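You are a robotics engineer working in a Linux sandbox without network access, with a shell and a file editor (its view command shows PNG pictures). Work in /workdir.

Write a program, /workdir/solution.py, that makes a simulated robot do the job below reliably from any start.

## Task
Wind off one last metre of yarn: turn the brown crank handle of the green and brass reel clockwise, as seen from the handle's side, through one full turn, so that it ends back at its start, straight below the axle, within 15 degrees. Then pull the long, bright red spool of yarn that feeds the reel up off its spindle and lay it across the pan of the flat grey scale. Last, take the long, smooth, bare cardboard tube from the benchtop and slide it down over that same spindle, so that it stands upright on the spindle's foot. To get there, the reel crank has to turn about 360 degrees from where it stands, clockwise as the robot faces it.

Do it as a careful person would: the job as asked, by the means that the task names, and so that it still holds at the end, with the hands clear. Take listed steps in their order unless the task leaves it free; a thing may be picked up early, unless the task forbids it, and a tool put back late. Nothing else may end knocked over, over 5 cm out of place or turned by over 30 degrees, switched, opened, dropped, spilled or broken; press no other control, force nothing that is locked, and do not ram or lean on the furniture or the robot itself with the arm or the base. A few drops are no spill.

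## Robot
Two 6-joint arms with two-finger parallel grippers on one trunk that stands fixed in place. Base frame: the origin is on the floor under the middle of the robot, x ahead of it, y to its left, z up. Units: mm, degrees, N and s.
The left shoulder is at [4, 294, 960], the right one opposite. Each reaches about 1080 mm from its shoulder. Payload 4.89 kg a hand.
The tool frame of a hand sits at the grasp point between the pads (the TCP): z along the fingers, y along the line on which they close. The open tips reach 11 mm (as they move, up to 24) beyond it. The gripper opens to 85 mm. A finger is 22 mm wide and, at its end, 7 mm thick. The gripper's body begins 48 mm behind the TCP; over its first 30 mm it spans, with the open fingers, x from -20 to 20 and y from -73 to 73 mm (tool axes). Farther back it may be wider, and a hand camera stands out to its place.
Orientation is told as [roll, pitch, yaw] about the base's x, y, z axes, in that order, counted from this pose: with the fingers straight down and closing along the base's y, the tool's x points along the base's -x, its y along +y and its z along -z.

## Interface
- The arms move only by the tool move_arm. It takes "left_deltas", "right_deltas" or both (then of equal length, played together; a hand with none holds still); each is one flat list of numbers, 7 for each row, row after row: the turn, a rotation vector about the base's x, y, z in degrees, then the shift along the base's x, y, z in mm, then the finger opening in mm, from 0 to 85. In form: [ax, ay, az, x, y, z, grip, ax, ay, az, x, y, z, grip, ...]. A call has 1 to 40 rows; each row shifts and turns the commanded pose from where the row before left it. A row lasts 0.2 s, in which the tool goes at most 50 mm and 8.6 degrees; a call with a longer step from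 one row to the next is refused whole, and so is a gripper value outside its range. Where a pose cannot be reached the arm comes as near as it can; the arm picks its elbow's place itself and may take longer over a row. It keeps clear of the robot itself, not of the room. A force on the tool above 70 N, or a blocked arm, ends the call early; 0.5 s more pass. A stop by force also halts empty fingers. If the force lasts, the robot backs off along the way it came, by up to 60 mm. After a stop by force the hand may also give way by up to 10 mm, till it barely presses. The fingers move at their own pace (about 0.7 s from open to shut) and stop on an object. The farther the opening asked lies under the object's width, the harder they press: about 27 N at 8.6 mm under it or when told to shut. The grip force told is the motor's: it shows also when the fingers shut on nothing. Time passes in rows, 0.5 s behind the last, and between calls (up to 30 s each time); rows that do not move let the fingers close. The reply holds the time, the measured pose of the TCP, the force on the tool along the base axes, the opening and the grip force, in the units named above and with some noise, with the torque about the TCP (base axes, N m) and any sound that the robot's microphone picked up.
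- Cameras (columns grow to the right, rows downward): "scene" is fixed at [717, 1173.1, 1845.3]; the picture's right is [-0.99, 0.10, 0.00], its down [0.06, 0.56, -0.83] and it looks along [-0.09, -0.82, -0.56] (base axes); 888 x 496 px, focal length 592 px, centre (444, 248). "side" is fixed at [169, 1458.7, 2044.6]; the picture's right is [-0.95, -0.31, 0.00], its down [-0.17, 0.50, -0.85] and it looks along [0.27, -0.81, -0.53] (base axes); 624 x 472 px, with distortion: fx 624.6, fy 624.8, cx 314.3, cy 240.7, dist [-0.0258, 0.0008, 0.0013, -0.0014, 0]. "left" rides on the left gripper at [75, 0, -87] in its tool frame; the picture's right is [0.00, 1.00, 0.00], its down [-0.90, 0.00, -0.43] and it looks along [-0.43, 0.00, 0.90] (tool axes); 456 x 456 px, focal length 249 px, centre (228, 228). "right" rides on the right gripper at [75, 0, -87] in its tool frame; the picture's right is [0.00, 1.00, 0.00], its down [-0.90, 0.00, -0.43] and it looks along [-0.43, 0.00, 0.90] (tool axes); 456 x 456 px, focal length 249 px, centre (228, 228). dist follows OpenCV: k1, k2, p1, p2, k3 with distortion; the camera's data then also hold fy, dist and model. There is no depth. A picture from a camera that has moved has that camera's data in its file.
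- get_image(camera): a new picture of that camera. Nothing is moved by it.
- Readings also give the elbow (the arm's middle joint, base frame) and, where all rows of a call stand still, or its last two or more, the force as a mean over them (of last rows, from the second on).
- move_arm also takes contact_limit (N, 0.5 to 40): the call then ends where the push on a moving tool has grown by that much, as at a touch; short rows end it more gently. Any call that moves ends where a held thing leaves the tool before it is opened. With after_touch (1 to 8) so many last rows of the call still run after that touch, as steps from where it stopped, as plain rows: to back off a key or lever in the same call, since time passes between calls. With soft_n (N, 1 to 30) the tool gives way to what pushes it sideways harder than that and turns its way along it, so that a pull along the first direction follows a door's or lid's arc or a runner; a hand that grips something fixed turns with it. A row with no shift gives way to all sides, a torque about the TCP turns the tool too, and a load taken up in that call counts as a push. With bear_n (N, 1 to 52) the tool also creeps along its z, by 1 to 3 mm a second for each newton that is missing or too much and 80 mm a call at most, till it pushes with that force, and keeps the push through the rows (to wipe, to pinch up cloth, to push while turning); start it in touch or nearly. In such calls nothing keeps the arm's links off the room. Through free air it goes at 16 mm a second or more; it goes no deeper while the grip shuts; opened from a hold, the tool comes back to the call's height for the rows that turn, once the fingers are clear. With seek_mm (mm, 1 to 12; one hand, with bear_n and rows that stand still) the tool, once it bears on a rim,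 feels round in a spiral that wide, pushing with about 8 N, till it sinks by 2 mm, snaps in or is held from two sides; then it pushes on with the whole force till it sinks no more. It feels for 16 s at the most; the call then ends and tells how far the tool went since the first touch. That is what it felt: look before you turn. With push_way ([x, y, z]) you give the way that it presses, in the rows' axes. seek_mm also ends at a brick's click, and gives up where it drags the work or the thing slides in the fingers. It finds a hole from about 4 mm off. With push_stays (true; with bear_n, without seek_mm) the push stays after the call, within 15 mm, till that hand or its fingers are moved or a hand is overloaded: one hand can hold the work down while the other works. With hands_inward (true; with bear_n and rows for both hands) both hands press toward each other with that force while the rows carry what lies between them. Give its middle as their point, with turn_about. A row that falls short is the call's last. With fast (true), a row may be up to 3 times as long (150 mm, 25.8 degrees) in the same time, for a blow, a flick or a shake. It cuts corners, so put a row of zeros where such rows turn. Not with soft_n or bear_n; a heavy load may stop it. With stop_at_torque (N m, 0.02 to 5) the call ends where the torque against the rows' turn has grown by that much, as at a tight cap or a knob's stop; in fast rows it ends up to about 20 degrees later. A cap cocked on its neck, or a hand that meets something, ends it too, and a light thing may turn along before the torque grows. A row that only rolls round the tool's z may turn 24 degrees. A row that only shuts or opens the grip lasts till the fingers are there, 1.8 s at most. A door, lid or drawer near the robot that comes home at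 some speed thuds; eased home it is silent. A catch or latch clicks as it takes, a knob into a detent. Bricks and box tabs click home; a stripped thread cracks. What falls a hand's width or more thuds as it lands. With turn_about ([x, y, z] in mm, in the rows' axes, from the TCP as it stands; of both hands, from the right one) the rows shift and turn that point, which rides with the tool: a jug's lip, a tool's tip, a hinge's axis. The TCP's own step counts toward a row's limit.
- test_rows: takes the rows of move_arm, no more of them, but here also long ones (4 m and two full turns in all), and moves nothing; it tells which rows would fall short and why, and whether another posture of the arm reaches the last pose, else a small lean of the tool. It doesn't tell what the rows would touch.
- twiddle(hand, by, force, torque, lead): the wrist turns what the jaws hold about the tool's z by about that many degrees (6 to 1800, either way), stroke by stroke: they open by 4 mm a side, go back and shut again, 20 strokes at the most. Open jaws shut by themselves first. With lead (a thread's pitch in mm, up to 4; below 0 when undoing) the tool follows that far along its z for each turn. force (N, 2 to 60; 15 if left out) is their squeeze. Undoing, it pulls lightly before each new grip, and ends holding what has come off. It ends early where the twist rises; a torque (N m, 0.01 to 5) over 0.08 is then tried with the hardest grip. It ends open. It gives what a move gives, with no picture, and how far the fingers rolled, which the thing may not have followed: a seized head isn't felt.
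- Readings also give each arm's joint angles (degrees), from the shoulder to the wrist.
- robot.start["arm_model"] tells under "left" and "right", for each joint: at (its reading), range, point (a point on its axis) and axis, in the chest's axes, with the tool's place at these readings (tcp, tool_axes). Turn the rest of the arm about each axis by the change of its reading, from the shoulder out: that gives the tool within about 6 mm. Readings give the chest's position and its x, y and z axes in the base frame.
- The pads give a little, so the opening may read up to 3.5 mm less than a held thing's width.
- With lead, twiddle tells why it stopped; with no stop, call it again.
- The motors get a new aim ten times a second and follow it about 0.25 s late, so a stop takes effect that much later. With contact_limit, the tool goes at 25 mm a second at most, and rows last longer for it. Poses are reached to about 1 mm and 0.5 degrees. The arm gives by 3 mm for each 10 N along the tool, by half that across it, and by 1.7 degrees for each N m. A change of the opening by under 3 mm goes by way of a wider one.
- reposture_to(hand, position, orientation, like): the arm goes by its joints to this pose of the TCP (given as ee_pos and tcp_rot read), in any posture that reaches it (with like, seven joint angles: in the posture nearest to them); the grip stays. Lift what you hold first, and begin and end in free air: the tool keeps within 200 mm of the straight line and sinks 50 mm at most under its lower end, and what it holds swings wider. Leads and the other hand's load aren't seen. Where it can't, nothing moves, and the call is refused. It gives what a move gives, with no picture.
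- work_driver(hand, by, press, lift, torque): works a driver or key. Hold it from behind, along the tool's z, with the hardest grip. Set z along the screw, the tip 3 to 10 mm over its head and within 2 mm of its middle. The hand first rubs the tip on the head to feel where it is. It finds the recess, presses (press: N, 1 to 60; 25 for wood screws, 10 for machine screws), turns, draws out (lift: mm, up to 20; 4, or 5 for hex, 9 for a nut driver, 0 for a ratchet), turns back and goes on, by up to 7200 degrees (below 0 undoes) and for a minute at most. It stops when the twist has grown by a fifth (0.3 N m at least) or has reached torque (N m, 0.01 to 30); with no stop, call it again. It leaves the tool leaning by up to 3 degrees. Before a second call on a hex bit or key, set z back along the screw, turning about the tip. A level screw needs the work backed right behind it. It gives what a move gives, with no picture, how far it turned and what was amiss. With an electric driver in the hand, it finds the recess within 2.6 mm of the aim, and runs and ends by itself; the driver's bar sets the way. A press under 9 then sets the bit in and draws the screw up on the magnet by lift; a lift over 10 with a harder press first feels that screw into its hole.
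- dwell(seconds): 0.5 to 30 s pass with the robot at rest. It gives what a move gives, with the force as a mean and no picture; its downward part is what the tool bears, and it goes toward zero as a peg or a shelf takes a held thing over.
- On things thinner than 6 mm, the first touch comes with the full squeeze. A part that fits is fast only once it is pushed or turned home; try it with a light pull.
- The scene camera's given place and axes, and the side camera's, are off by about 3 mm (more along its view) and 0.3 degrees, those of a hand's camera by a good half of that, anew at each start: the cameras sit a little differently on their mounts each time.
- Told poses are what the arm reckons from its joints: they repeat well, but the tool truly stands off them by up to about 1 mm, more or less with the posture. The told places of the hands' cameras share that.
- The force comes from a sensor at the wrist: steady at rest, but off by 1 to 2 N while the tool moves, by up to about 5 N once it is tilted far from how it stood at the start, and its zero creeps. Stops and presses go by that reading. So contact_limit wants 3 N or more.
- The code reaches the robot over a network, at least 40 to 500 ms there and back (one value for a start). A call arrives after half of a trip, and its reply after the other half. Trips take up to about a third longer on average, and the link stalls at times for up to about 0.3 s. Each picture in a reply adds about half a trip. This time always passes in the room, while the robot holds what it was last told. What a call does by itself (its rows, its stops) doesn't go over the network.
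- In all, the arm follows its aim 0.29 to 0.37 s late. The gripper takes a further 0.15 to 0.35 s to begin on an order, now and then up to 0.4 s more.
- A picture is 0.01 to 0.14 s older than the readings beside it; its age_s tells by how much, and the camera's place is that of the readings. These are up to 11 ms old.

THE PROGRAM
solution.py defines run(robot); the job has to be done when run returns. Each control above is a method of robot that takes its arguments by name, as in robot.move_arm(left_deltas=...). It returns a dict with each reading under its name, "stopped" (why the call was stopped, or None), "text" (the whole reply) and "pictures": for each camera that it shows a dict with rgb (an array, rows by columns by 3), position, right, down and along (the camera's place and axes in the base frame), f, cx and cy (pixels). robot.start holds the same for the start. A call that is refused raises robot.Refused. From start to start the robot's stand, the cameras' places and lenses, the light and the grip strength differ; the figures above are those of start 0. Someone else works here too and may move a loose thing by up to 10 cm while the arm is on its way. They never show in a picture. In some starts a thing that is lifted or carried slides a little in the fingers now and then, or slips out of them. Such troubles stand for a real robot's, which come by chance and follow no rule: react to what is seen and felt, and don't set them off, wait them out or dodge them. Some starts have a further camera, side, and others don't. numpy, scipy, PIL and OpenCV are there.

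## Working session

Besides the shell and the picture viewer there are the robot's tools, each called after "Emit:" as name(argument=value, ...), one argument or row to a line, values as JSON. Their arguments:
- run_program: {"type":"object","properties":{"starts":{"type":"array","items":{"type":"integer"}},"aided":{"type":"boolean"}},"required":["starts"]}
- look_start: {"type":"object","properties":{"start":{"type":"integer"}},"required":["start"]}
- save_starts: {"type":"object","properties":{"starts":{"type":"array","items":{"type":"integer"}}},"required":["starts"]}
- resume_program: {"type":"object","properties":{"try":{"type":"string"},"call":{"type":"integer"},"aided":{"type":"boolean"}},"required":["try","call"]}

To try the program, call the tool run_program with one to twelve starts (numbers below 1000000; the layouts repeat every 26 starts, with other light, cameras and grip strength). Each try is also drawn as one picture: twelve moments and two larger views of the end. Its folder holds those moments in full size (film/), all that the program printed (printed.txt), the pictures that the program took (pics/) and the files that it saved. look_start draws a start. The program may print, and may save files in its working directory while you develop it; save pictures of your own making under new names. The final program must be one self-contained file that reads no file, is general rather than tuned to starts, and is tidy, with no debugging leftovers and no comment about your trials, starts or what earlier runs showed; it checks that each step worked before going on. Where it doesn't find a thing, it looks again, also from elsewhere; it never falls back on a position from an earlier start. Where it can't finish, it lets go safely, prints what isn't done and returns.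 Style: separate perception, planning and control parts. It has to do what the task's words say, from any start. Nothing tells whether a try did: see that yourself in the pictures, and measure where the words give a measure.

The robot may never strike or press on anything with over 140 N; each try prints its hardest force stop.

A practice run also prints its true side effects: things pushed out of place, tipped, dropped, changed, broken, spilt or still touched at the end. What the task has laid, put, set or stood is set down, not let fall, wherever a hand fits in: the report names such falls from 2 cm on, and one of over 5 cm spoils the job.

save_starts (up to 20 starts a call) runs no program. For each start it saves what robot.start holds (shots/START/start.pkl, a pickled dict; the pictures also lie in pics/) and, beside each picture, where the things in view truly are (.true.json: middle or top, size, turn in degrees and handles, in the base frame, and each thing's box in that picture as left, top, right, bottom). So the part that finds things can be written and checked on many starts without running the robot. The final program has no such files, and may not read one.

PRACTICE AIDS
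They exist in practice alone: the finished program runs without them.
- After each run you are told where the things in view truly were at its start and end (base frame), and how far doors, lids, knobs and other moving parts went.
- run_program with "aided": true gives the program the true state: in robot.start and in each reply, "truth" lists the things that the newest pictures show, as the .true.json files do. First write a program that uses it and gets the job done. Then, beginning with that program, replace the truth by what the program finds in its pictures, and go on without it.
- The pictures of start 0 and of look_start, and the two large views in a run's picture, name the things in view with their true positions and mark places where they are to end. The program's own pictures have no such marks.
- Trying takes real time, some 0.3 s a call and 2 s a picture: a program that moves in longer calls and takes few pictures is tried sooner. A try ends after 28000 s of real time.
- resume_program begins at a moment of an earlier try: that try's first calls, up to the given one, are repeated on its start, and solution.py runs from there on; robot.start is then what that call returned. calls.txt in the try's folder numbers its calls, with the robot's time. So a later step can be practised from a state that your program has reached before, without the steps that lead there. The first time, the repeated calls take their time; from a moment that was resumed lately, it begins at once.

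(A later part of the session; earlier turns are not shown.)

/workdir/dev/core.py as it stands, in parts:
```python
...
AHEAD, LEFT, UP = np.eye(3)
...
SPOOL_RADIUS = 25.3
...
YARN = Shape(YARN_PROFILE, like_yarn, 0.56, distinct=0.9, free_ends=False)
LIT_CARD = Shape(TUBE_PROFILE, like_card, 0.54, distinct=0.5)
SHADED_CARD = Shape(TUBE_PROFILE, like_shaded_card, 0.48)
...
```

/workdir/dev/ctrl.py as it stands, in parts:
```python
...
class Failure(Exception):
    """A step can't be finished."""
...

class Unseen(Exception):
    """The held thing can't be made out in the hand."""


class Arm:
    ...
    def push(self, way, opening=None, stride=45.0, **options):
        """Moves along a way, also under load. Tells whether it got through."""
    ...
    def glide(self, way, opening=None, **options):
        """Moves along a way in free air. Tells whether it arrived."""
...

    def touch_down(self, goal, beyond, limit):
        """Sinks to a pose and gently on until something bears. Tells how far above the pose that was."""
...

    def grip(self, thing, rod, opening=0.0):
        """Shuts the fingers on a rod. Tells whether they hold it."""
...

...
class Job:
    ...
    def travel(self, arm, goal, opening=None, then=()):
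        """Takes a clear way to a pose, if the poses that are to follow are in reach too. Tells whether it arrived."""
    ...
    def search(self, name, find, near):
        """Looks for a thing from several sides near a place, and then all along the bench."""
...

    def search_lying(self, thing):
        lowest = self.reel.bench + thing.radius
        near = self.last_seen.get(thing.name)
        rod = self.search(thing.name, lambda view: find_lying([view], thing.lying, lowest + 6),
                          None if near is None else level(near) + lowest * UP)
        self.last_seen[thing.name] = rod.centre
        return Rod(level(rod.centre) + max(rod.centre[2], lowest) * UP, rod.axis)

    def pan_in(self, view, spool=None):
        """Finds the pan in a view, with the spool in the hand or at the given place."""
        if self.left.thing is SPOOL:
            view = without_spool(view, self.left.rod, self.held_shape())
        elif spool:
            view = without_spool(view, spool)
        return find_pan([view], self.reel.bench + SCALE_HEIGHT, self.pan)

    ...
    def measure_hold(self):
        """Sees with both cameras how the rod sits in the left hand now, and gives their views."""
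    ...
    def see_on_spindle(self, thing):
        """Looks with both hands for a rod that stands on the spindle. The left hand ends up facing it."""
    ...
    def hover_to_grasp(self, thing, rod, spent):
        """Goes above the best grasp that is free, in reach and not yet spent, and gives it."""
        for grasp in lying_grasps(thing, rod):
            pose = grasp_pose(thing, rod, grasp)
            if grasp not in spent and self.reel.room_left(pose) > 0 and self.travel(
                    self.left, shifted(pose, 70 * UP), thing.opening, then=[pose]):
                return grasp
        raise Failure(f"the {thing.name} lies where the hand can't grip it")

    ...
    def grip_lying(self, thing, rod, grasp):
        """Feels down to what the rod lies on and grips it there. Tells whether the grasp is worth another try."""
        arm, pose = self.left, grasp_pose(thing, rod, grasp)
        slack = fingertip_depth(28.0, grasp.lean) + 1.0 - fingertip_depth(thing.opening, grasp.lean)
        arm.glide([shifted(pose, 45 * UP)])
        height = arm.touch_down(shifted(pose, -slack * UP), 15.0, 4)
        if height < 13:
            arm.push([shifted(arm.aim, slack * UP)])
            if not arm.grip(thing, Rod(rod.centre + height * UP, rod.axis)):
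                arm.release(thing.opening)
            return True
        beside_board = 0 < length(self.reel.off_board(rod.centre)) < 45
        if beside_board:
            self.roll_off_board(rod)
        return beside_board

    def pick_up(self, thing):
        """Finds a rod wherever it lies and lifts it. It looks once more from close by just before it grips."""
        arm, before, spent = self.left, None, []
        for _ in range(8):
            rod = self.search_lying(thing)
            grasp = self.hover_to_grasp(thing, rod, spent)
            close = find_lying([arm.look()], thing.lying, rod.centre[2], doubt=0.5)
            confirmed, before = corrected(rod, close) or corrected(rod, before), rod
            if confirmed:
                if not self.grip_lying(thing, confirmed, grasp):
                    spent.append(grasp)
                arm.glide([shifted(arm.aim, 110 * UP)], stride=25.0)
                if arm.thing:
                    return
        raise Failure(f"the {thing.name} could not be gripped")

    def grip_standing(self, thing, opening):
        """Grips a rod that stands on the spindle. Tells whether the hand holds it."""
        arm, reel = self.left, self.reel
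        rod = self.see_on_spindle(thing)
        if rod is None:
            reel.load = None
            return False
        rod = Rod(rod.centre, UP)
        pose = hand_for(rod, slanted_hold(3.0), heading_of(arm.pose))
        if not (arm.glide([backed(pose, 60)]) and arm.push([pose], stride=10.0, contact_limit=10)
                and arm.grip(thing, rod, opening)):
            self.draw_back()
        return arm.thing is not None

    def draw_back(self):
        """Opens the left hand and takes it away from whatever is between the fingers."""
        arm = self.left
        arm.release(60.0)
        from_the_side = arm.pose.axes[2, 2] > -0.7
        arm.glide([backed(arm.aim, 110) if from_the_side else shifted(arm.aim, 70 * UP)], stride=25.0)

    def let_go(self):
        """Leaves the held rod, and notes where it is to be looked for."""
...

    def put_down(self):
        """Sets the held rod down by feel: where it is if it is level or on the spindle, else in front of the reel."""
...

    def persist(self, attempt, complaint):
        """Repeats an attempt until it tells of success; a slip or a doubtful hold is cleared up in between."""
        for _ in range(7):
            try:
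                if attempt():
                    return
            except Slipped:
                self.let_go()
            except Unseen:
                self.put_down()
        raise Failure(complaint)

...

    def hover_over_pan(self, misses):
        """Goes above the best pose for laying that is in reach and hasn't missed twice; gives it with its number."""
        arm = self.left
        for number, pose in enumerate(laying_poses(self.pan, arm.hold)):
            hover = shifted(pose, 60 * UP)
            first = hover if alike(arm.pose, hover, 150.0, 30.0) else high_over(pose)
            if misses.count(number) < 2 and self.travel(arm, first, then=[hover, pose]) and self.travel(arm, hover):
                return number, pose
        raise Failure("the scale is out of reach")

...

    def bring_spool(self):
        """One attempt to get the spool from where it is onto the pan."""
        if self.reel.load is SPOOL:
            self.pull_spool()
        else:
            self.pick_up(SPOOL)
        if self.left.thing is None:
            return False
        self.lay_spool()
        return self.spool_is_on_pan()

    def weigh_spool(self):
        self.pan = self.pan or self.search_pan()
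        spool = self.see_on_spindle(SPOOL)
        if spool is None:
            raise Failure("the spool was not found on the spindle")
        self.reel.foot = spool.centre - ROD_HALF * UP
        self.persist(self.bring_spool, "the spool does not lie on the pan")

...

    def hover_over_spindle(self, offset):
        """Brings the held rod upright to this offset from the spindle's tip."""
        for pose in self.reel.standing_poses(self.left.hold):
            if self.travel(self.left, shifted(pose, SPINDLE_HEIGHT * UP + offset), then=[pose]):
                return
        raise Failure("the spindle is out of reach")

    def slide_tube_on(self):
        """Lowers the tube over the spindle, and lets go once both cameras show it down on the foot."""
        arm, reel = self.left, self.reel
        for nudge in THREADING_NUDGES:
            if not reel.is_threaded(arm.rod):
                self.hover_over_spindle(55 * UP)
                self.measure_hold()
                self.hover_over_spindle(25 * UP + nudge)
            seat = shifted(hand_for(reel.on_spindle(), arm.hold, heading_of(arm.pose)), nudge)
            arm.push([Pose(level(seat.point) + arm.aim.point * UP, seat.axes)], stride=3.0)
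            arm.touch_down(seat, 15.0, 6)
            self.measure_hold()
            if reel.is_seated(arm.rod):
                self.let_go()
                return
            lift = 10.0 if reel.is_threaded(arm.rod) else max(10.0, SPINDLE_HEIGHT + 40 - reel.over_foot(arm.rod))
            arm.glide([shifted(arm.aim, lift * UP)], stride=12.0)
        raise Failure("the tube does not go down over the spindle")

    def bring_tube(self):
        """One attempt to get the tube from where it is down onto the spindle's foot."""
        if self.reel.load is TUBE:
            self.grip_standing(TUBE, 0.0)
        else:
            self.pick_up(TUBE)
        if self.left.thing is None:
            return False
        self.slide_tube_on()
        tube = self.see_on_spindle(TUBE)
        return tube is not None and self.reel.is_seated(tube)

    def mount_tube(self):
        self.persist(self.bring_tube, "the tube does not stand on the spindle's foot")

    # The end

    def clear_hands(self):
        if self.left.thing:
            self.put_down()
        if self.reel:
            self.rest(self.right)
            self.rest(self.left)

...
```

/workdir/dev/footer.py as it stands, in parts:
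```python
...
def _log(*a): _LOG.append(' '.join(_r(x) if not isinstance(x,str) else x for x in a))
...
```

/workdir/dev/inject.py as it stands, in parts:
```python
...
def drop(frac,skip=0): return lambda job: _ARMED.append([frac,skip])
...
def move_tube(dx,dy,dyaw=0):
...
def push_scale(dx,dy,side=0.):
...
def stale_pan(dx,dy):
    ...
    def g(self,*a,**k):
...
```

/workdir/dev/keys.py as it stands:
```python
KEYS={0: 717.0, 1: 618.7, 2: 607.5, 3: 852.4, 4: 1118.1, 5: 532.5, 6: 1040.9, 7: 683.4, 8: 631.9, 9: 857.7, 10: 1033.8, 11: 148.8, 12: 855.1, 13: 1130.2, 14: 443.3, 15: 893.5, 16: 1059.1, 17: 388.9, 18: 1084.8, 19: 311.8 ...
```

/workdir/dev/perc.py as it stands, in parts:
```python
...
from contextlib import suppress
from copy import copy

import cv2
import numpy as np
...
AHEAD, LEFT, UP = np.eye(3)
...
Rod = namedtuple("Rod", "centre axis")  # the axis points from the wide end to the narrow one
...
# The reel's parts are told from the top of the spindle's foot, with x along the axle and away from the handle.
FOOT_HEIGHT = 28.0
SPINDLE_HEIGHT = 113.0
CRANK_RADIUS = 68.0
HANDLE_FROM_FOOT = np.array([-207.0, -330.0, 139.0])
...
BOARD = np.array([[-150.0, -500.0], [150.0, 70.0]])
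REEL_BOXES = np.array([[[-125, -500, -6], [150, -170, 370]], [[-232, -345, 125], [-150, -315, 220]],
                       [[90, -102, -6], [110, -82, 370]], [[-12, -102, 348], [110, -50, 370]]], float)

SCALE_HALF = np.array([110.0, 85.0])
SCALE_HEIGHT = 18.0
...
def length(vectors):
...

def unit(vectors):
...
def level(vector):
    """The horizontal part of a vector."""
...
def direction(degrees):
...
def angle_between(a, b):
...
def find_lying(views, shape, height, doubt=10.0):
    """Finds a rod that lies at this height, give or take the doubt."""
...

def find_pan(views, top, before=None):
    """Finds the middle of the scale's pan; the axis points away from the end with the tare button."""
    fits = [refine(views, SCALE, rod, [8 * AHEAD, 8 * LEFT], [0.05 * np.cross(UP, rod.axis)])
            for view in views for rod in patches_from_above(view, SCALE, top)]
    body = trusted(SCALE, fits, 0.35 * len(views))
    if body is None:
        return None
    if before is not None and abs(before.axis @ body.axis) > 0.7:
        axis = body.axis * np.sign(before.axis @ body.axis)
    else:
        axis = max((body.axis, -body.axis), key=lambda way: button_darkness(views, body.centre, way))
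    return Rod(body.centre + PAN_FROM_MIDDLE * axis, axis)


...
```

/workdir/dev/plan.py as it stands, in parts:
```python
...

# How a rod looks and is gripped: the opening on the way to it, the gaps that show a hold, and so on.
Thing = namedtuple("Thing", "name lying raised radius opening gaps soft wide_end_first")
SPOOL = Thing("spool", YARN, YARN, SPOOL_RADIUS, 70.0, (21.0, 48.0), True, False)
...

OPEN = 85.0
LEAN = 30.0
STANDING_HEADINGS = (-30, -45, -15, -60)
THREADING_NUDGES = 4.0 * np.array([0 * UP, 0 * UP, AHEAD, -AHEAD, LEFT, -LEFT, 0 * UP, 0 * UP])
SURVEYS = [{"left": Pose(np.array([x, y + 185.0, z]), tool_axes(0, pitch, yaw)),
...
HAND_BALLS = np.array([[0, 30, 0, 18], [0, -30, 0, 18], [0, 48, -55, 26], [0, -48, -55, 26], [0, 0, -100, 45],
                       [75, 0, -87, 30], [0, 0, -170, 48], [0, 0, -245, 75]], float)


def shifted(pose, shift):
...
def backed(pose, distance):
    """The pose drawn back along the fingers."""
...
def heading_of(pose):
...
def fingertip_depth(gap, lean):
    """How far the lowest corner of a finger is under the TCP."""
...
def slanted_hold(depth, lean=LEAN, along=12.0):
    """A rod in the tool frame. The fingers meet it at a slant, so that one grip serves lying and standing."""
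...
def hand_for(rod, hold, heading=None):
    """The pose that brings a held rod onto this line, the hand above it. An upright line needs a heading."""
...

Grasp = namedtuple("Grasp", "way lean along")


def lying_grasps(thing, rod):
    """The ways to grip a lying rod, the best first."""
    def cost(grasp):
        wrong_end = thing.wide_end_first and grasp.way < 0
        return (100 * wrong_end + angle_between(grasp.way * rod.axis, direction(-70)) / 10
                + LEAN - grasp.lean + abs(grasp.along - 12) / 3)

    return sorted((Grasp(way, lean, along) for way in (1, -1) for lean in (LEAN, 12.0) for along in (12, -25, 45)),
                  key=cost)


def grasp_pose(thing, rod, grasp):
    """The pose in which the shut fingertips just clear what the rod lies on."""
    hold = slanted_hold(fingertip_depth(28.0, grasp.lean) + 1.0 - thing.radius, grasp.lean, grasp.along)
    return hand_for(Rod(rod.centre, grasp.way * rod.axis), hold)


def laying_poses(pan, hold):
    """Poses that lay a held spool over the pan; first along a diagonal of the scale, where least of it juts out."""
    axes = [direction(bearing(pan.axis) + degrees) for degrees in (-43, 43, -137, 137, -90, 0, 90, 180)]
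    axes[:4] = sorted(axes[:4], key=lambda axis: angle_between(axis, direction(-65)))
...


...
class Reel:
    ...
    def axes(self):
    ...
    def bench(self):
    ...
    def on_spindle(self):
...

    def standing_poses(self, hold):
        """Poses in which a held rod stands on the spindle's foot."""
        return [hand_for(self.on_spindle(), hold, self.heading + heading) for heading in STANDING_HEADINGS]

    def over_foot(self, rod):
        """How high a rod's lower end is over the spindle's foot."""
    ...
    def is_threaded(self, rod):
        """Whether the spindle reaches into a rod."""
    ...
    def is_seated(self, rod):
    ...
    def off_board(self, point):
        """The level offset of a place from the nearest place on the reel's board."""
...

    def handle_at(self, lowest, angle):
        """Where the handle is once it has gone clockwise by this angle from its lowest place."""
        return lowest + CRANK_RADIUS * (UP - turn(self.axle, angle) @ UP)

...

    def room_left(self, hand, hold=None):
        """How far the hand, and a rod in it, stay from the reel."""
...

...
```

View /workdir/dev/a.png

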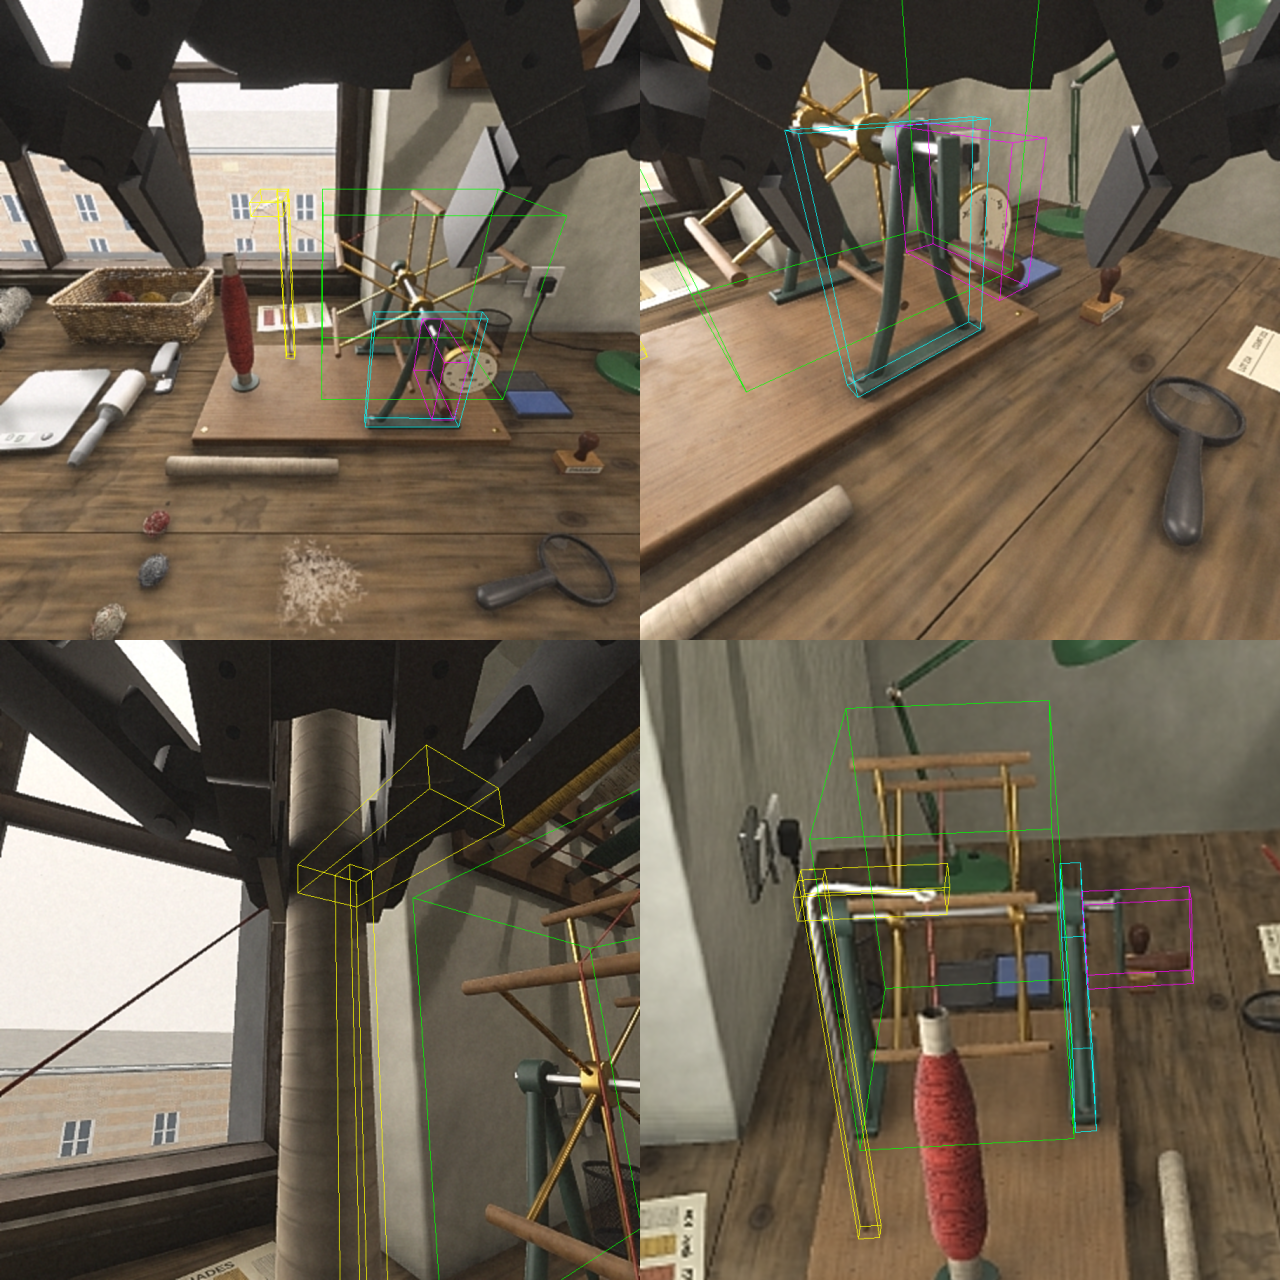

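```bash
cd /workdir/dev; python3 - <<'E'
def sub(s,a,b):
    assert s.count(a)==1,(s.count(a),a)
    return s.replace(a,b)
s=open('perc.py').read()
s=sub(s,'''FOOT_HEIGHT = 28.0
''','''FOOT_HEIGHT = 28.0
BOARD_HEIGHT = 22.0
''')
s=sub(s,s[s.index('REEL_BOXES ='):s.index('SCALE_HALF =')],'''REEL_BOXES = np.array([[[-90, -495, -6], [125, -165, 370]],  # swift and rear stand
                       [[-122, -415, -6], [-90, -245, 222]],  # front stand
                       [[-232, -345, 125], [-122, -315, 222]],  # crank
                       [[90, -102, -6], [110, -82, 370]],  # post of the yarn guide
                       [[-12, -102, 348], [110, -50, 370]]], float)  # arm of the yarn guide

''')
s=sub(s,'''def find_pan(''','''def not_below(view, rod, height):
    """The rod drawn up along the line of sight to this height, if it was taken to be lower."""
    sight = view.origin - rod.centre
    return Rod(rod.centre + sight * max(0.0, height - rod.centre[2]) / sight[2], rod.axis)


def find_pan(''')
open('perc.py','w').write(s)

s=open('plan.py').read()
s=sub(s,'''                       [75, 0, -87, 30], [0, 0, -170, 48], [0, 0, -245, 75]], float)
''','''                       [75, 0, -87, 30], [0, 0, -170, 48], [0, 0, -245, 75]], float)  # place and radius
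WRIST_BEHIND, WRIST_OFFSET, WRIST_RADIUS = 242.0, 100.0, 60.0
CLUTTER_HEIGHT = 55.0
''')
s=sub(s,s[s.index('Grasp = namedtuple'):s.index('def laying_poses')],'''def lying_grasps(thing, rod):
    """The ways to grip a lying rod, the best first."""
    def cost(grasp):
        wrong_end = thing.wide_end_first and grasp.way < 0
        return (100 * wrong_end + angle_between(grasp.way * rod.axis, direction(-70)) / 10
                + LEAN - grasp.lean + abs(grasp.along - 12) / 3)

    return sorted(map(Grasp._make, product((1, -1), (LEAN, 12.0), (12, 45, -35, -70, -100))), key=cost)


def grasp_hold(thing, grasp):
    """The hold in which the shut fingertips just clear what the rod lies on."""
    return slanted_hold(fingertip_depth(SHUT_GAP, grasp.lean) + 1.0 - thing.radius, grasp.lean, grasp.along)


def grasp_pose(thing, rod, grasp):
    return hand_for(Rod(rod.centre, grasp.way * rod.axis), grasp_hold(thing, grasp))


''')
s=sub(s,'''OPEN = 85.0
''','''# Which way along a lying rod the hand leans, by how much, and how far ahead of the fingers the rod's middle is.
Grasp = namedtuple("Grasp", "way lean along")

OPEN = 85.0
SHUT_GAP = 28.0
''')
s=sub(s,'''    def standing_poses(self, hold):
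        """Poses in which a held rod stands on the spindle's foot."""
        return [hand_for(self.on_spindle(), hold, self.heading + heading) for heading in STANDING_HEADINGS]
''','''    def standing_poses(self, hold, room=5.0):
        """Poses in which a held rod stands on the spindle's foot, with this much room under the wrist."""
        poses = [hand_for(self.on_spindle(), hold, self.heading + heading) for heading in STANDING_HEADINGS]
        return [pose for pose in poses if self.room_under_wrist(pose) > room]

    def free_grasps(self, thing, rod):
        """Grasps of a lying rod that keep off the reel and, if it is to stand, leave room for that."""
        return [grasp for grasp in lying_grasps(thing, rod) if self.room_left(grasp_pose(thing, rod, grasp)) > 5
                and (not thing.to_stand or self.standing_poses(grasp_hold(thing, grasp), 30.0))]
''')
s=s.replace('wide_end_first','to_stand')
s=sub(s,'''    def handle_at(self''','''    def ground_under(self, point):
        return self.bench + (0.0 if length(self.off_board(point)) > 1e-6 else BOARD_HEIGHT)

    def handle_at(self''')
s=sub(s,'''    def room_left(self''','''    def room_under_wrist(self, hand):
        """How far the wrist, which hangs below a level hand, stays above small things on the bench."""
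        fingers = hand.axes[:, 2]
        wrist = hand.point - WRIST_BEHIND * fingers + WRIST_OFFSET * unit(np.cross(LEFT, fingers))
        return wrist[2] - WRIST_RADIUS - self.bench - CLUTTER_HEIGHT

    def room_left(self''')
open('plan.py','w').write(s)

s=open('perc.py').read()
s=sub(s,'from copy import copy\n','from copy import copy\nfrom itertools import product\n')
open('perc.py','w').write(s)

s=open('ctrl.py').read()
s=sub(s,'''class Unseen(Exception):
    """The held thing can't be made out in the hand."""''','''class BadHold(Exception):
    """The held thing can't be made out in the hand, or sits too badly in it to go on."""''')
s=s.replace('Unseen','BadHold')
s=sub(s,s[s.index('    def search_lying('):s.index('    def pan_in(')],'''    def search_lying(self, thing):
        reel, near = self.reel, self.last_seen.get(thing.name)

        def find(view):
            rod = find_lying([view], thing.lying, reel.bench + thing.radius + BOARD_HEIGHT / 3)
            return rod and not_below(view, rod, reel.ground_under(rod.centre) + thing.radius)

        found = self.search(thing.name, find, None if near is None else level(near) + reel.bench * UP)
        self.last_seen[thing.name] = found.centre
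        return found

''')
s=sub(s,'''        for grasp in lying_grasps(thing, rod):
            pose = grasp_pose(thing, rod, grasp)
            if grasp not in spent and self.reel.room_left(pose) > 0 and self.travel(
                    self.left, shifted(pose, 70 * UP), thing.opening, then=[pose]):
''','''        for grasp in self.reel.free_grasps(thing, rod):
            pose = grasp_pose(thing, rod, grasp)
            if grasp not in spent and self.travel(self.left, shifted(pose, 70 * UP), thing.opening, then=[pose]):
''')
s=sub(s,'fingertip_depth(28.0,','fingertip_depth(SHUT_GAP,')
s=sub(s,'if height < 13:','if height < 0.75 * thing.radius:')
s=sub(s,'doubt=0.5','doubt=0.0')
s=sub(s,s[s.index('    def hover_over_spindle('):s.index('    def bring_tube(')],'''    def hover_over_spindle(self, offset):
        """Brings the held rod upright to this offset from the spindle's tip."""
        for pose in self.reel.standing_poses(self.left.hold):
            if self.travel(self.left, shifted(pose, SPINDLE_HEIGHT * UP + offset), then=[pose]):
                return
        raise BadHold

    def slide_tube_on(self):
        """Lowers the tube over the spindle, and lets go once the cameras show that the hand has set it on the foot."""
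        arm, reel = self.left, self.reel
        for nudge in THREADING_NUDGES:
            if reel.is_threaded(arm.rod):
                arm.glide([shifted(reel.seat(arm.hold, arm.pose), (reel.over_foot(arm.rod) + 40) * UP)], stride=10.0)
            else:
                self.hover_over_spindle(55 * UP)
                self.measure_hold()
                self.hover_over_spindle(25 * UP + nudge)
            hold = arm.hold
            arm.touch_down(shifted(reel.seat(hold, arm.pose), nudge), 15.0, 6)
            self.measure_hold()
            if reel.is_seated(arm.rod) and length(arm.hold.centre - hold.centre) < 15:
                self.let_go()
                return
            if not reel.is_threaded(arm.rod):
                arm.glide([shifted(arm.aim, (SPINDLE_HEIGHT + 40 - reel.over_foot(arm.rod)) * UP)], stride=12.0)
        raise Failure("the tube does not go down over the spindle")

''')
open('ctrl.py','w').write(s)
s=open('plan.py').read()
s=sub(s,'''    def free_grasps(''','''    def seat(self, hold, hand):
        """The pose in which a held rod stands on the spindle's foot, with the heading that the hand has."""
        return hand_for(self.on_spindle(), hold, heading_of(hand))

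    def free_grasps(''')
open('plan.py','w').write(s)
E
cat >> inject.py <<'E'
def flip_tube(job):
    global lying_grasps
    old=lying_grasps
    lying_grasps=lambda thing,rod:[g for g in old(thing,rod) if g.way<0]
def bias_foot(dx,dy):
    def go(job): job.reel.foot=job.reel.foot+[dx,dy,0];_log('*** FOOT BIAS')
    return go
E
cat > scen.py <<'E'
SCEN={
 0:[('post','hover_over_spindle',2,drop(.5))],
 1:[('pre','pick_up',1,flip_tube)],
 2:[('pre','slide_tube_on',1,drop(.6))],
 3:[('pre','pick_up',1,move_tube(0,-100,0)),('pre','slide_tube_on',1,bias_foot(-7,5))],
}
E
./build.sh footer.py keys.py inject.py scen.py; awk 'length>120' core.py
```

```text
ok
```

Emit:
run_program(
  starts=[0,1,2,3],
  aided=true,
)

```text
start 0: the program ran to its end; ended at 112 s after 84 calls; force stops 0; side effects: empty tube was dropped, not set down; empty paper tube was let fall 6 cm into its place; picture: runs/015_start0/film.png
truly, at the start (base frame, mm): reel crank middle [827.0, -370.0, 1079.0], turned to 0.0 degrees (shut 0.0, open 360.0); threaded madder yarn cop middle [850.0, -40.0, 1018.0], turned -90.0 degrees; yarn scale pan top [808.0, 351.0, 868.0], turned -86.0 degrees; empty paper tube middle [650.0, -90.0, 864.0], turned 90.0 degrees; wrap reel middle [850.0, -255.0, 1045.0], turned -90.0 degrees
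truly, at the end (base frame, mm): reel crank middle [827.0, -370.0, 1079.0], turned to 0.0 degrees (shut 0.0, open 360.0); threaded madder yarn cop middle [808.0, 346.0, 893.0], turned -130.0 degrees; yarn scale pan top [808.0, 351.0, 868.0], turned -86.0 degrees; empty paper tube middle [848.0, -41.0, 1018.0], turned -49.0 degrees; wrap reel middle [850.0, -255.0, 1045.0], turned -90.0 degrees
truly, parts that move: reel crank turns from 0 (shut) to 360 (open) degrees: 0 at the start, 0 to 0 on the way, 0 at the end; stapler arm turns from 0 (shut) to 9 (open) degrees: -0 at the start, -0 to -0 on the way, -0 at the end; lint roller drum turns from 0 (shut) to 360 (open) degrees: -0 at the start, -0 to -0 on the way, -0 at the end; yarn scale tare button slides from 0 (shut) to 2 (open) mm: -0 at the start, -0 to -0 on the way, -0 at the end; left bench drawer slides from 0 (shut) to 330 (open) mm: 0 at the start, 0 to 0 on the way, 0 at the end

start 1: the program ran to its end; ended at 112 s after 78 calls; force stops 0; side effects: none; picture: runs/015_start1/film.png
truly, at the start (base frame, mm): reel crank middle [677.0, -270.0, 1079.0], turned to 0.0 degrees (shut 0.0, open 360.0); threaded madder yarn cop middle [700.0, 60.0, 1018.0], turned -90.0 degrees; yarn scale pan top [658.0, 451.0, 868.0], turned -86.0 degrees; empty paper tube middle [500.0, 10.0, 864.0], turned 90.0 degrees; wrap reel middle [700.0, -155.0, 1045.0], turned -90.0 degrees
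truly, at the end (base frame, mm): reel crank middle [677.0, -270.0, 1079.0], turned to 0.0 degrees (shut 0.0, open 360.0); threaded madder yarn cop middle [658.0, 446.0, 893.0], turned -129.0 degrees; yarn scale pan top [658.0, 451.0, 868.0], turned -86.0 degrees; empty paper tube middle [700.0, 60.0, 1018.0], turned -34.0 degrees; wrap reel middle [700.0, -155.0, 1045.0], turned -90.0 degrees; metre pointer middle [571.0, -345.0, 1013.0], turned to 0.0 degrees (shut 0.0, open 360.0); gorse yarn cop middle [788.0, -430.0, 1502.0], turned -90.0 degrees
truly, parts that move: reel crank turns from 0 (shut) to 360 (open) degrees: 0 at the start, 0 to 0 on the way, 0 at the end; metre pointer turns from 0 (shut) to 360 (open) degrees: 0 at the start, 0 to 0 on the way, 0 at the end; stapler arm turns from 0 (shut) to 9 (open) degrees: -0 at the start, -0 to -0 on the way, -0 at the end; lint roller drum turns from 0 (shut) to 360 (open) degrees: -0 at the start, -0 to -0 on the way, -0 at the end; yarn scale tare button slides from 0 (shut) to 2 (open) mm: -0 at the start, -0 to -0 on the way, -0 at the end

start 2: the program ran to its end; ended at 131 s after 94 calls; force stops 0; side effects: none; picture: runs/015_start2/film.png
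truly, at the start (base frame, mm): reel crank middle [727.0, -270.0, 1079.0], turned to 0.0 degrees (shut 0.0, open 360.0); threaded madder yarn cop middle [750.0, 60.0, 1018.0], turned -90.0 degrees; yarn scale pan top [708.0, 451.0, 868.0], turned -86.0 degrees; empty paper tube middle [550.0, 10.0, 864.0], turned 90.0 degrees; wrap reel middle [750.0, -155.0, 1045.0], turned -90.0 degrees
truly, at the end (base frame, mm): reel crank middle [727.0, -270.0, 1079.0], turned to 0.0 degrees (shut 0.0, open 360.0); threaded madder yarn cop middle [706.0, 450.0, 894.0], turned -129.0 degrees; yarn scale pan top [708.0, 451.0, 868.0], turned -86.0 degrees; empty paper tube middle [750.0, 60.0, 1018.0], turned 48.0 degrees; wrap reel middle [750.0, -155.0, 1045.0], turned -90.0 degrees; metre pointer middle [622.0, -345.0, 1013.0], turned to 0.0 degrees (shut 0.0, open 360.0)
truly, parts that move: reel crank turns from 0 (shut) to 360 (open) degrees: 0 at the start, 0 to 0 on the way, 0 at the end; metre pointer turns from 0 (shut) to 360 (open) degrees: 0 at the start, 0 to 0 on the way, 0 at the end; stapler arm turns from 0 (shut) to 9 (open) degrees: -0 at the start, -0 to -0 on the way, -0 at the end; lint roller drum turns from 0 (shut) to 360 (open) degrees: -0 at the start, -0 to -0 on the way, -0 at the end; yarn scale tare button slides from 0 (shut) to 2 (open) mm: -0 at the start, -0 to -0 on the way, -0 at the end; left bench drawer slides from 0 (shut) to 330 (open) mm: 0 at the start, 0 to 0 on the way, 0 at the end

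start 3: the program ran to its end; ended at 169 s after 134 calls; force stops 0; side effects: empty tube was dropped, not set down; empty paper tube was let fall 7 cm into its place; picture: runs/015_start3/film.png
truly, at the start (base frame, mm): reel crank middle [777.0, -320.0, 1079.0], turned to 0.0 degrees (shut 0.0, open 360.0); threaded madder yarn cop middle [800.0, 10.0, 1018.0], turned -90.0 degrees; yarn scale pan top [758.0, 401.0, 868.0], turned -86.0 degrees; empty paper tube middle [600.0, -40.0, 864.0], turned 90.0 degrees; wrap reel middle [800.0, -205.0, 1045.0], turned -90.0 degrees
truly, at the end (base frame, mm): reel crank middle [777.0, -320.0, 1079.0], turned to 0.0 degrees (shut 0.0, open 360.0); threaded madder yarn cop middle [755.0, 401.0, 893.0], turned -129.0 degrees; yarn scale pan top [758.0, 401.0, 868.0], turned -86.0 degrees; empty paper tube middle [800.0, 10.0, 1018.0], turned -47.0 degrees; wrap reel middle [800.0, -205.0, 1045.0], turned -90.0 degrees; metre pointer middle [671.0, -395.0, 1013.0], turned to 0.0 degrees (shut 0.0, open 360.0)
truly, parts that move: reel crank turns from 0 (shut) to 360 (open) degrees: 0 at the start, 0 to 0 on the way, 0 at the end; metre pointer turns from 0 (shut) to 360 (open) degrees: 0 at the start, 0 to 0 on the way, 0 at the end; stapler arm turns from 0 (shut) to 9 (open) degrees: -0 at the start, -0 to -0 on the way, -0 at the end; lint roller drum turns from 0 (shut) to 360 (open) degrees: -0 at the start, -0 to -0 on the way, -0 at the end; yarn scale tare button slides from 0 (shut) to 2 (open) mm: -0 at the start, -0 to -0 on the way, -0 at the end; left bench drawer slides from 0 (shut) to 330 (open) mm: 0 at the start, 0 to 0 on the way, 0 at the end
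Stopped, because the tube does not go down over the spindle. Not done: stand the tube on the spindle; check that the spool still lies on the pan.
```

```bash
cd /workdir; f(){ grep -v "pic right" | grep -v "r glide" | sed -E 's/cop\[[^]]*\]y[-0-9.]*t[0-9]* //; s/ cale.*//; s/<bring_tube|<persist|<slide_tube_on_|<pick_up_//g; s/stopped in row/stop/' | cut -c1-150; }; echo == 0; sed -n '/DROP/,$p' runs/015_start0/out.txt | f | head -12; echo == 1; sed -n '/hover_to_grasp/,$p' runs/015_start1/out.txt | f | head -22; echo == 3;  sed -n '/FOOT BIAS/,$p' runs/015_start3/out.txt | f | head -70
```

```text
== 0
*** DROP [839.2, -32.4, 1084.8]
88 l touch_down<slide_tube_on 1 P[839, -33, 1022][0, -60, -33] d [0.4, 0.8, 63.3] F [-2.5, 3.6, -1.7] gap 25.6 injected drop
   pic left  tube[849.0, -39.0, 1018.0]y-53.0t0
   fit find_held Rod[850.2, -41.6, 1018.4][-0.005, -0.002, 1.0] 0.57/1.30
92 l glide<slide_tube_on 1 P[840, -33, 1125][0, -60, -33] d [0.0, -0.4, 0.1] F [-2.5, 3.7, -2.2] gap 25.6 
93 l touch_down<slide_tube_on 1 P[840, -33, 1099][0, -60, -33] d [-0.2, -0.2, 0.2] F [-1.6, 3.3, -1.5] gap 25.2 
96 l touch_down<slide_tube_on 1 P[840, -33, 1072][0, -60, -33] d [-0.6, 0.1, 13.2] F [-2.3, 3.5, -0.5] gap 25.2 stop 10 (left hand): the force on the 
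   pic left  tube[849.0, -40.0, 1018.0]y-49.0t0
   fit find_held Rod[850.0, -42.5, 1018.6][0.004, 0.008, 1.0] 0.57/1.30
99 l release<draw_back<let_go 1 P[840, -33, 1085][-1, -60, -32] d [0.2, 0.0, 0.0] F [-2.3, 4.2, -1.4] gap 60.5 
101 l glide<draw_back<let_go 1 P[760, 19, 1140][-1, -60, -32] d [0.6, -0.3, -0.6] F [-2.1, 3.1, -2.7] gap 60.5 
102 l glide<travel<<genexpr> 1 P[768, 10, 1064][0, -60, -33] d [-0.1, 0.5, 0.6] F [-2.4, 2.2, -1.0] gap 85.3 
== 1
65 l glide<travel<hover_to_grasp 1 P[500, -1, 949][0, 30, 90] d [0.3, -0.1, 0.1] F [0.4, -0.4, -1.3] gap 44.5 
   pic left  tube[500.0, 10.0, 864.0]y90.0t90
   fit find_lying Rod[500.8, 15.2, 865.7][0.0, -1.0, 0.0] 0.73/0.70 0.59/0.80 0.61/0.70 0.46/0.90
67 l glide<grip_lying<pick_up 1 P[501, -1, 924][0, 30, 90] d [-0.2, 0.1, 0.4] F [0.2, 0.0, -1.2] gap 44.5 
69 l touch_down<grip_lying<pick_up 1 P[501, -1, 888][0, 30, 90] d [0.2, -0.0, 0.1] F [0.1, -0.3, -1.3] gap 44.5 
72 l touch_down<grip_lying<pick_up 1 P[501, -1, 861][0, 30, 90] d [-0.1, 0.3, 13.2] F [0.5, -0.4, 0.3] gap 44.5 stop 9 (left hand): the force on the t
72 l grip_lying<pick_up 1 P[501, -1, 877][0, 30, 90] d [0.4, 0.0, 0.0] F [-0.2, 0.7, -1.5] gap 44.5 
75 l grip<grip_lying<pick_up 1 P[501, -1, 877][0, 30, 90] d [0.5, 0.0, -0.1] F [-0.2, -0.5, -1.0] gap 26.5 
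77 l glide<pick_up 1 P[501, -1, 987][0, 30, 90] d [0.1, 0.2, -0.3] F [-0.4, 0.4, -2.6] gap 26.5 
81 l glide<travel<hover_over_spindle 1 P[687, 68, 1176][0, -60, -32] d [-0.5, -0.9, -0.5] F [-1.7, 0.9, -2.4] gap 26.5 
   pic left  tube[698.0, 60.0, 1187.0]y-34.0t180
   fit find_held Rod[696.7, 62.6, 1190.0][0.003, -0.017, -1.0] 0.61/1.45
87 l glide<travel<hover_over_spindle 1 P[687, 67, 1144][1, -59, -33] d [-0.3, -0.1, 0.1] F [-1.4, 0.9, -1.5] gap 25.8 
93 l touch_down<slide_tube_on 1 P[687, 67, 1018][1, -59, -33] d [0.3, -0.5, 0.9] F [-0.6, -0.1, -1.0] gap 25.8 
95 l touch_down<slide_tube_on 1 P[687, 67, 991][1, -59, -33] d [0.3, -0.4, 16.1] F [-0.2, 0.0, -1.1] gap 25.8 stop 9 (left hand): the force on the too
   pic left  tube[699.0, 59.0, 1018.0]y-34.0t180
   fit find_held Rod[697.1, 61.4, 1020.3][0.007, 0.004, -1.0] 0.55/1.40
98 l release<draw_back<let_go 1 P[688, 67, 1007][1, -59, -33] d [-0.1, -0.1, 0.1] F [-1.8, 1.3, -2.5] gap 59.5 
100 l glide<draw_back<let_go 1 P[607, 117, 1063][1, -59, -33] d [-0.5, 0.3, -0.2] F [-1.4, 0.8, -2.4] gap 59.5 
102 l glide<travel<<genexpr> 1 P[615, 114, 1063][0, -60, -32] d [-0.0, 0.3, 0.5] F [-2.1, 1.1, -2.0] gap 85.3 
   pic left  tube[700.0, 60.0, 1018.0]y-34.0t180
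   fit find_among Rod[695.0, 60.9, 1021.6][-0.013, -0.004, 1.0] 0.53/1.90
== 3
*** FOOT BIAS
99 l glide<travel<hover_over_spindle 1 P[781, 25, 1173][0, -60, -32] d [0.5, -0.2, -0.2] F [0.1, -2.5, -0.8] gap 26.5 
   pic left  tube[793.0, 17.0, 1183.0]y-30.0t180
   fit find_held Rod[790.1, 18.5, 1183.6][0.005, -0.001, -1.0] 0.61/1.40
104 l glide<travel<hover_over_spindle 1 P[783, 23, 1144][0, -60, -32] d [0.2, 0.3, 0.1] F [0.4, -2.4, -0.5] gap 26.5 
106 l touch_down<slide_tube_on 1 P[783, 23, 1018][0, -60, -32] d [-0.1, -0.1, 99.2] F [-0.1, -2.1, 0.6] gap 26.5 stop 5 (left hand): the force on the 
   pic left  tube[794.0, 15.0, 1128.0]y-30.0t180
   fit find_held Rod[792.2, 17.4, 1128.2][-0.004, -0.002, -1.0] 0.56/1.40
110 l glide<slide_tube_on 1 P[782, 23, 1159][0, -60, -32] d [0.5, 0.1, -0.2] F [0.2, -2.1, -0.7] gap 26.5 
111 l glide<travel<hover_over_spindle 1 P[782, 23, 1174][1, -60, -33] d [0.2, -0.0, -0.2] F [0.1, -2.0, -0.8] gap 26.5 
   pic left  tube[794.0, 15.0, 1184.0]y-30.0t180
   fit find_held Rod[792.3, 16.7, 1184.1][-0.004, -0.004, -1.0] 0.62/1.40
113 l glide<travel<hover_over_spindle 1 P[782, 23, 1144][1, -60, -33] d [-0.7, 0.1, -0.4] F [0.7, -2.2, -0.1] gap 26.5 
116 l touch_down<slide_tube_on 1 P[782, 23, 1018][1, -60, -32] d [-0.6, 0.1, 98.7] F [0.3, -2.0, 1.5] gap 26.5 stop 6 (left hand): the force on the to
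   pic left  tube[793.0, 15.0, 1128.0]y-30.0t179
   fit find_held Rod[789.9, 16.9, 1128.7][0.01, 0.003, -1.0] 0.55/1.40
118 l glide<slide_tube_on 1 P[781, 23, 1158][1, -60, -33] d [0.2, -0.1, -0.8] F [0.4, -1.9, -0.9] gap 26.5 
119 l glide<travel<hover_over_spindle 1 P[783, 23, 1174][0, -60, -32] d [-0.2, 0.2, 0.5] F [0.1, -1.9, -1.1] gap 26.5 
   pic left  tube[795.0, 15.0, 1185.0]y-30.0t180
   fit find_held Rod[792.7, 17.3, 1185.0][0.001, -0.004, -1.0] 0.61/1.40
122 l glide<travel<hover_over_spindle 1 P[786, 23, 1144][0, -60, -32] d [0.6, -0.2, -0.5] F [0.3, -2.0, -0.1] gap 26.5 
126 l touch_down<slide_tube_on 1 P[786, 23, 1018][0, -60, -33] d [0.3, -2.7, 34.1] F [0.5, -5.0, -0.9] gap 26.5 stop 14 (left hand): the force on the 
   pic left  tube[797.0, 13.0, 1063.0]y-31.0t178
   fit find_held Rod[795.6, 14.3, 1062.7][0.022, -0.022, -1.0] 0.52/1.40
129 l glide<slide_tube_on 1 P[782, 23, 1092][1, -58, -33] d [0.0, 0.4, -1.1] F [-0.4, -5.5, -2.6] gap 26.8 
131 l touch_down<slide_tube_on 1 P[778, 23, 1019][1, -58, -33] d [2.8, 0.4, 65.7] F [0.9, -5.5, -0.4] gap 26.8 stop 3 (left hand): the force on the to
   pic left  tube[791.0, 17.0, 1094.0]y-34.0t175
   fit find_held Rod[789.9, 18.2, 1093.9][0.069, -0.056, -0.996] 0.51/1.40
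134 l glide<slide_tube_on 1 P[782, 23, 1126][2, -53, -33] d [1.0, 2.1, 0.9] F [-0.1, -1.8, -1.0] gap 26.8 
136 l touch_down<slide_tube_on 1 P[782, 27, 1020][2, -53, -33] d [0.7, -2.1, 98.7] F [-0.5, -1.9, 1.5] gap 26.5 stop 3 (left hand): the force on the t
   pic left  tube[793.0, 18.0, 1128.0]y-37.0t178
   fit find_held Rod[790.5, 19.2, 1127.4][0.043, -0.007, -0.999] 0.54/1.40
138 l glide<slide_tube_on 1 P[783, 25, 1161][3, -53, -34] d [-0.4, 1.2, -0.5] F [0.2, -1.9, -0.7] gap 26.5 
139 l glide<travel<hover_over_spindle 1 P[784, 23, 1177][1, -51, -33] d [-0.1, -0.4, -0.4] F [0.3, -1.8, -0.6] gap 26.5 
   pic left  tube[794.0, 15.0, 1185.0]y-36.0t180
   fit find_held Rod[792.2, 16.8, 1185.8][-0.001, 0.0, -1.0] 0.60/1.40
142 l glide<travel<hover_over_spindle 1 P[783, 19, 1145][1, -51, -33] d [0.4, -0.6, 0.5] F [0.1, -1.4, 0.0] gap 26.5 
146 l touch_down<slide_tube_on 1 P[783, 19, 1019][1, -51, -33] d [1.9, -0.0, 45.6] F [3.7, -2.2, -3.3] gap 26.5 stop 12 (left hand): the force on the 
   pic left  tube[795.0, 12.0, 1074.0]y-38.0t178
   fit find_held Rod[793.0, 13.8, 1073.6][0.039, -0.018, -0.999] 0.51/1.40
149 l glide<slide_tube_on 1 P[784, 22, 1106][0, -48, -32] d [-1.0, -0.2, 3.4] F [1.9, -2.7, -0.8] gap 26.0 
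151 l touch_down<slide_tube_on 1 P[784, 22, 1021][0, -48, -32] d [-0.3, -0.6, 61.5] F [2.4, -2.7, -1.2] gap 26.0 stop 6 (left hand): the force on the 
   pic left  tube[792.0, 15.0, 1090.0]y-39.0t176
   fit find_held Rod[790.2, 16.9, 1089.9][0.062, -0.042, -0.997] 0.52/1.40
154 l glide<slide_tube_on 1 P[784, 22, 1123][0, -44, -32] d [-0.8, 1.1, 1.7] F [0.6, -1.1, -0.4] gap 26.0 
157 l touch_down<slide_tube_on 1 P[784, 22, 1022][0, -44, -32] d [0.0, -0.3, 62.8] F [1.0, -3.0, -1.6] gap 26.0 stop 7 (left hand): the force on the t
   pic left  tube[792.0, 16.0, 1092.0]y-43.0t176
   fit find_held Rod[790.3, 17.4, 1090.9][0.063, -0.047, -0.997] 0.51/1.40
160 l touch_down<put_down<clear_hands 1 P[784, 21, 994][0, -44, -32] d [0.7, -0.3, 86.5] F [2.2, -3.0, -3.2] gap 26.0 stop 4 (left hand): the force on
162 l release<draw_back<let_go 1 P[785, 21, 1081][0, -45, -32] d [-0.4, 0.1, 0.2] F [0.6, -1.1, 0.0] gap 59.5 
163 l glide<draw_back<let_go 1 P[785, 21, 1151][0, -45, -32] d [-0.9, 0.7, 1.0] F [-0.1, -1.2, -0.4] gap 59.5 
169 l glide<travel<rest 1 P[400, 320, 1300][0, -20, 0] d [1.0, 1.0, 1.3] F [0.5, -0.5, 0.5] gap 85.3 
```

```bash
cd /workdir/dev; python3 - <<'E'
def sub(s,a,b):
    assert s.count(a)==1,(s.count(a),a)
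    return s.replace(a,b)
def between(s,a,b): return s[s.index(a):s.index(b)]
s=open('plan.py').read()
s=sub(s,between(s,'# How a rod looks','# Which way along'),'''# How a rod looks, and how it is gripped: the opening on the way to it, the gaps that show a hold, and the two
# openings with which it is drawn off the spindle. A hard grip would pinch the soft spool onto the spindle.
Thing = namedtuple("Thing", "name lying raised radius opening gaps pulls soft to_stand")
SPOOL = Thing("spool", YARN, YARN, SPOOL_RADIUS, 70.0, (21.0, 48.0), (35.0, 29.0), soft=True, to_stand=False)
TUBE = Thing("tube", LIT_CARD, SHADED_CARD, 13.75, 44.0, (20.0, 32.0), (0.0, 0.0), soft=False, to_stand=True)

''')
s=sub(s,'[0 * UP, 0 * UP, AHEAD, -AHEAD, LEFT, -LEFT, 0 * UP, 0 * UP]','[[0, 0, 0], [0, 0, 0], AHEAD, -AHEAD, LEFT, -LEFT]')
s=sub(s,between(s,'    def seat(','    def free_grasps('),'')
open('plan.py','w').write(s)

s=open('ctrl.py').read()
s=sub(s,between(s,'    def grip_standing(','    def draw_back('),'''    def lift_clear(self, opening):
        """Lifts the held rod straight up until the cameras show its end above the spindle's tip."""
        arm, reel = self.left, self.reel
        for _ in range(3):
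            above = shifted(arm.aim, (SPINDLE_HEIGHT + 40 - reel.over_foot(arm.rod)) * UP)
            if arm.push([above], opening, stride=15.0):
                self.measure_hold()
                if reel.over_foot(arm.rod) > SPINDLE_HEIGHT + 20:
                    reel.load = None
                    return
        raise BadHold

    def pull_off(self, thing):
        """Draws a rod up off the spindle, if one is seen there."""
        arm, rod = self.left, self.see_on_spindle(thing)
        if rod is None:
            self.reel.load = None
            return
        rod = Rod(rod.centre, UP)
        pose = hand_for(rod, slanted_hold(3.0), heading_of(arm.pose))
        if (arm.glide([backed(pose, 60)]) and arm.push([pose], stride=10.0, contact_limit=10)
                and arm.grip(thing, rod, thing.pulls[0])):
            arm.push([shifted(pose, 60 * UP)], stride=8.0)
            self.lift_clear(thing.pulls[1])
            arm.push([arm.aim], 0.0)
        else:
            self.draw_back()

    def take(self, thing):
        """Gets a rod into the left hand from wherever it is. Tells whether the hand holds it."""
        if self.reel.load is thing:
            self.pull_off(thing)
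        else:
            self.pick_up(thing)
        return self.left.thing is thing

''')
s=sub(s,between(s,'    def persist(','    def hover_over_pan('),'''    def bring(self, thing, deliver, has_arrived):
        """Takes a rod and delivers it until it is seen to have arrived; clears up slips and bad holds in between."""
        for _ in range(7):
            try:
                if self.take(thing):
                    deliver()
                    if has_arrived():
                        return
            except Slipped:
                self.let_go()
            except BadHold:
                self.put_down()
        raise Failure(f"the {thing.name} could not be brought to its place")

    # The spool

''')
s=sub(s,between(s,'    def bring_spool(','    def weigh_spool('),'')
s=s.replace('self.persist(self.bring_spool, "the spool does not lie on the pan")','self.bring(SPOOL, self.lay_spool, self.spool_is_on_pan)')
s=sub(s,between(s,'    def hover_over_spindle(','    # The end'),'''    def hover_over_spindle(self, offset):
        """Brings the held rod upright to this offset from the spindle's tip; gives the pose in which it would stand."""
        for pose in self.reel.standing_poses(self.left.hold):
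            if self.travel(self.left, shifted(pose, SPINDLE_HEIGHT * UP + offset), then=[pose]):
                return pose
        raise BadHold

    def slide_tube_on(self):
        """Lowers the tube over the spindle, and lets go once the cameras show that the hand has set it on the foot."""
        arm = self.left
        for nudge in THREADING_NUDGES:
            self.hover_over_spindle(55 * UP)
            self.measure_hold()
            hold, standing = arm.hold, self.hover_over_spindle(25 * UP + nudge)
            arm.touch_down(shifted(standing, nudge), 15.0, 6)
            self.measure_hold()
            if self.reel.is_seated(arm.rod) and length(arm.hold.centre - hold.centre) < 15:
                self.let_go()
                return
            self.lift_clear(0.0)
        raise Failure("the tube does not go down over the spindle")

    def tube_is_seated(self):
        tube = self.see_on_spindle(TUBE)
        return tube is not None and self.reel.is_seated(tube)

    def mount_tube(self):
        self.bring(TUBE, self.slide_tube_on, self.tube_is_seated)

''')
open('ctrl.py','w').write(s)
E
cat > scen.py <<'E'
SCEN={
 0:[('pre','weigh_spool',1,push_scale(95,0)),('post','hover_over_spindle',2,drop(.5))],
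 1:[('pre','lift_clear',1,drop(1.)),('pre','pick_up',2,move_tube(-95,0,-20))],
 2:[('post','measure_hold',2,drop(1.)),('post','hover_over_spindle',1,drop(1.))],
 3:[('post','pan_in',2,stale_pan(-30,-75)),('post','grip_lying',1,drop(1.))],
}
E
./build.sh footer.py keys.py inject.py scen.py; awk 'length>120' core.py
```

```text
ok
```

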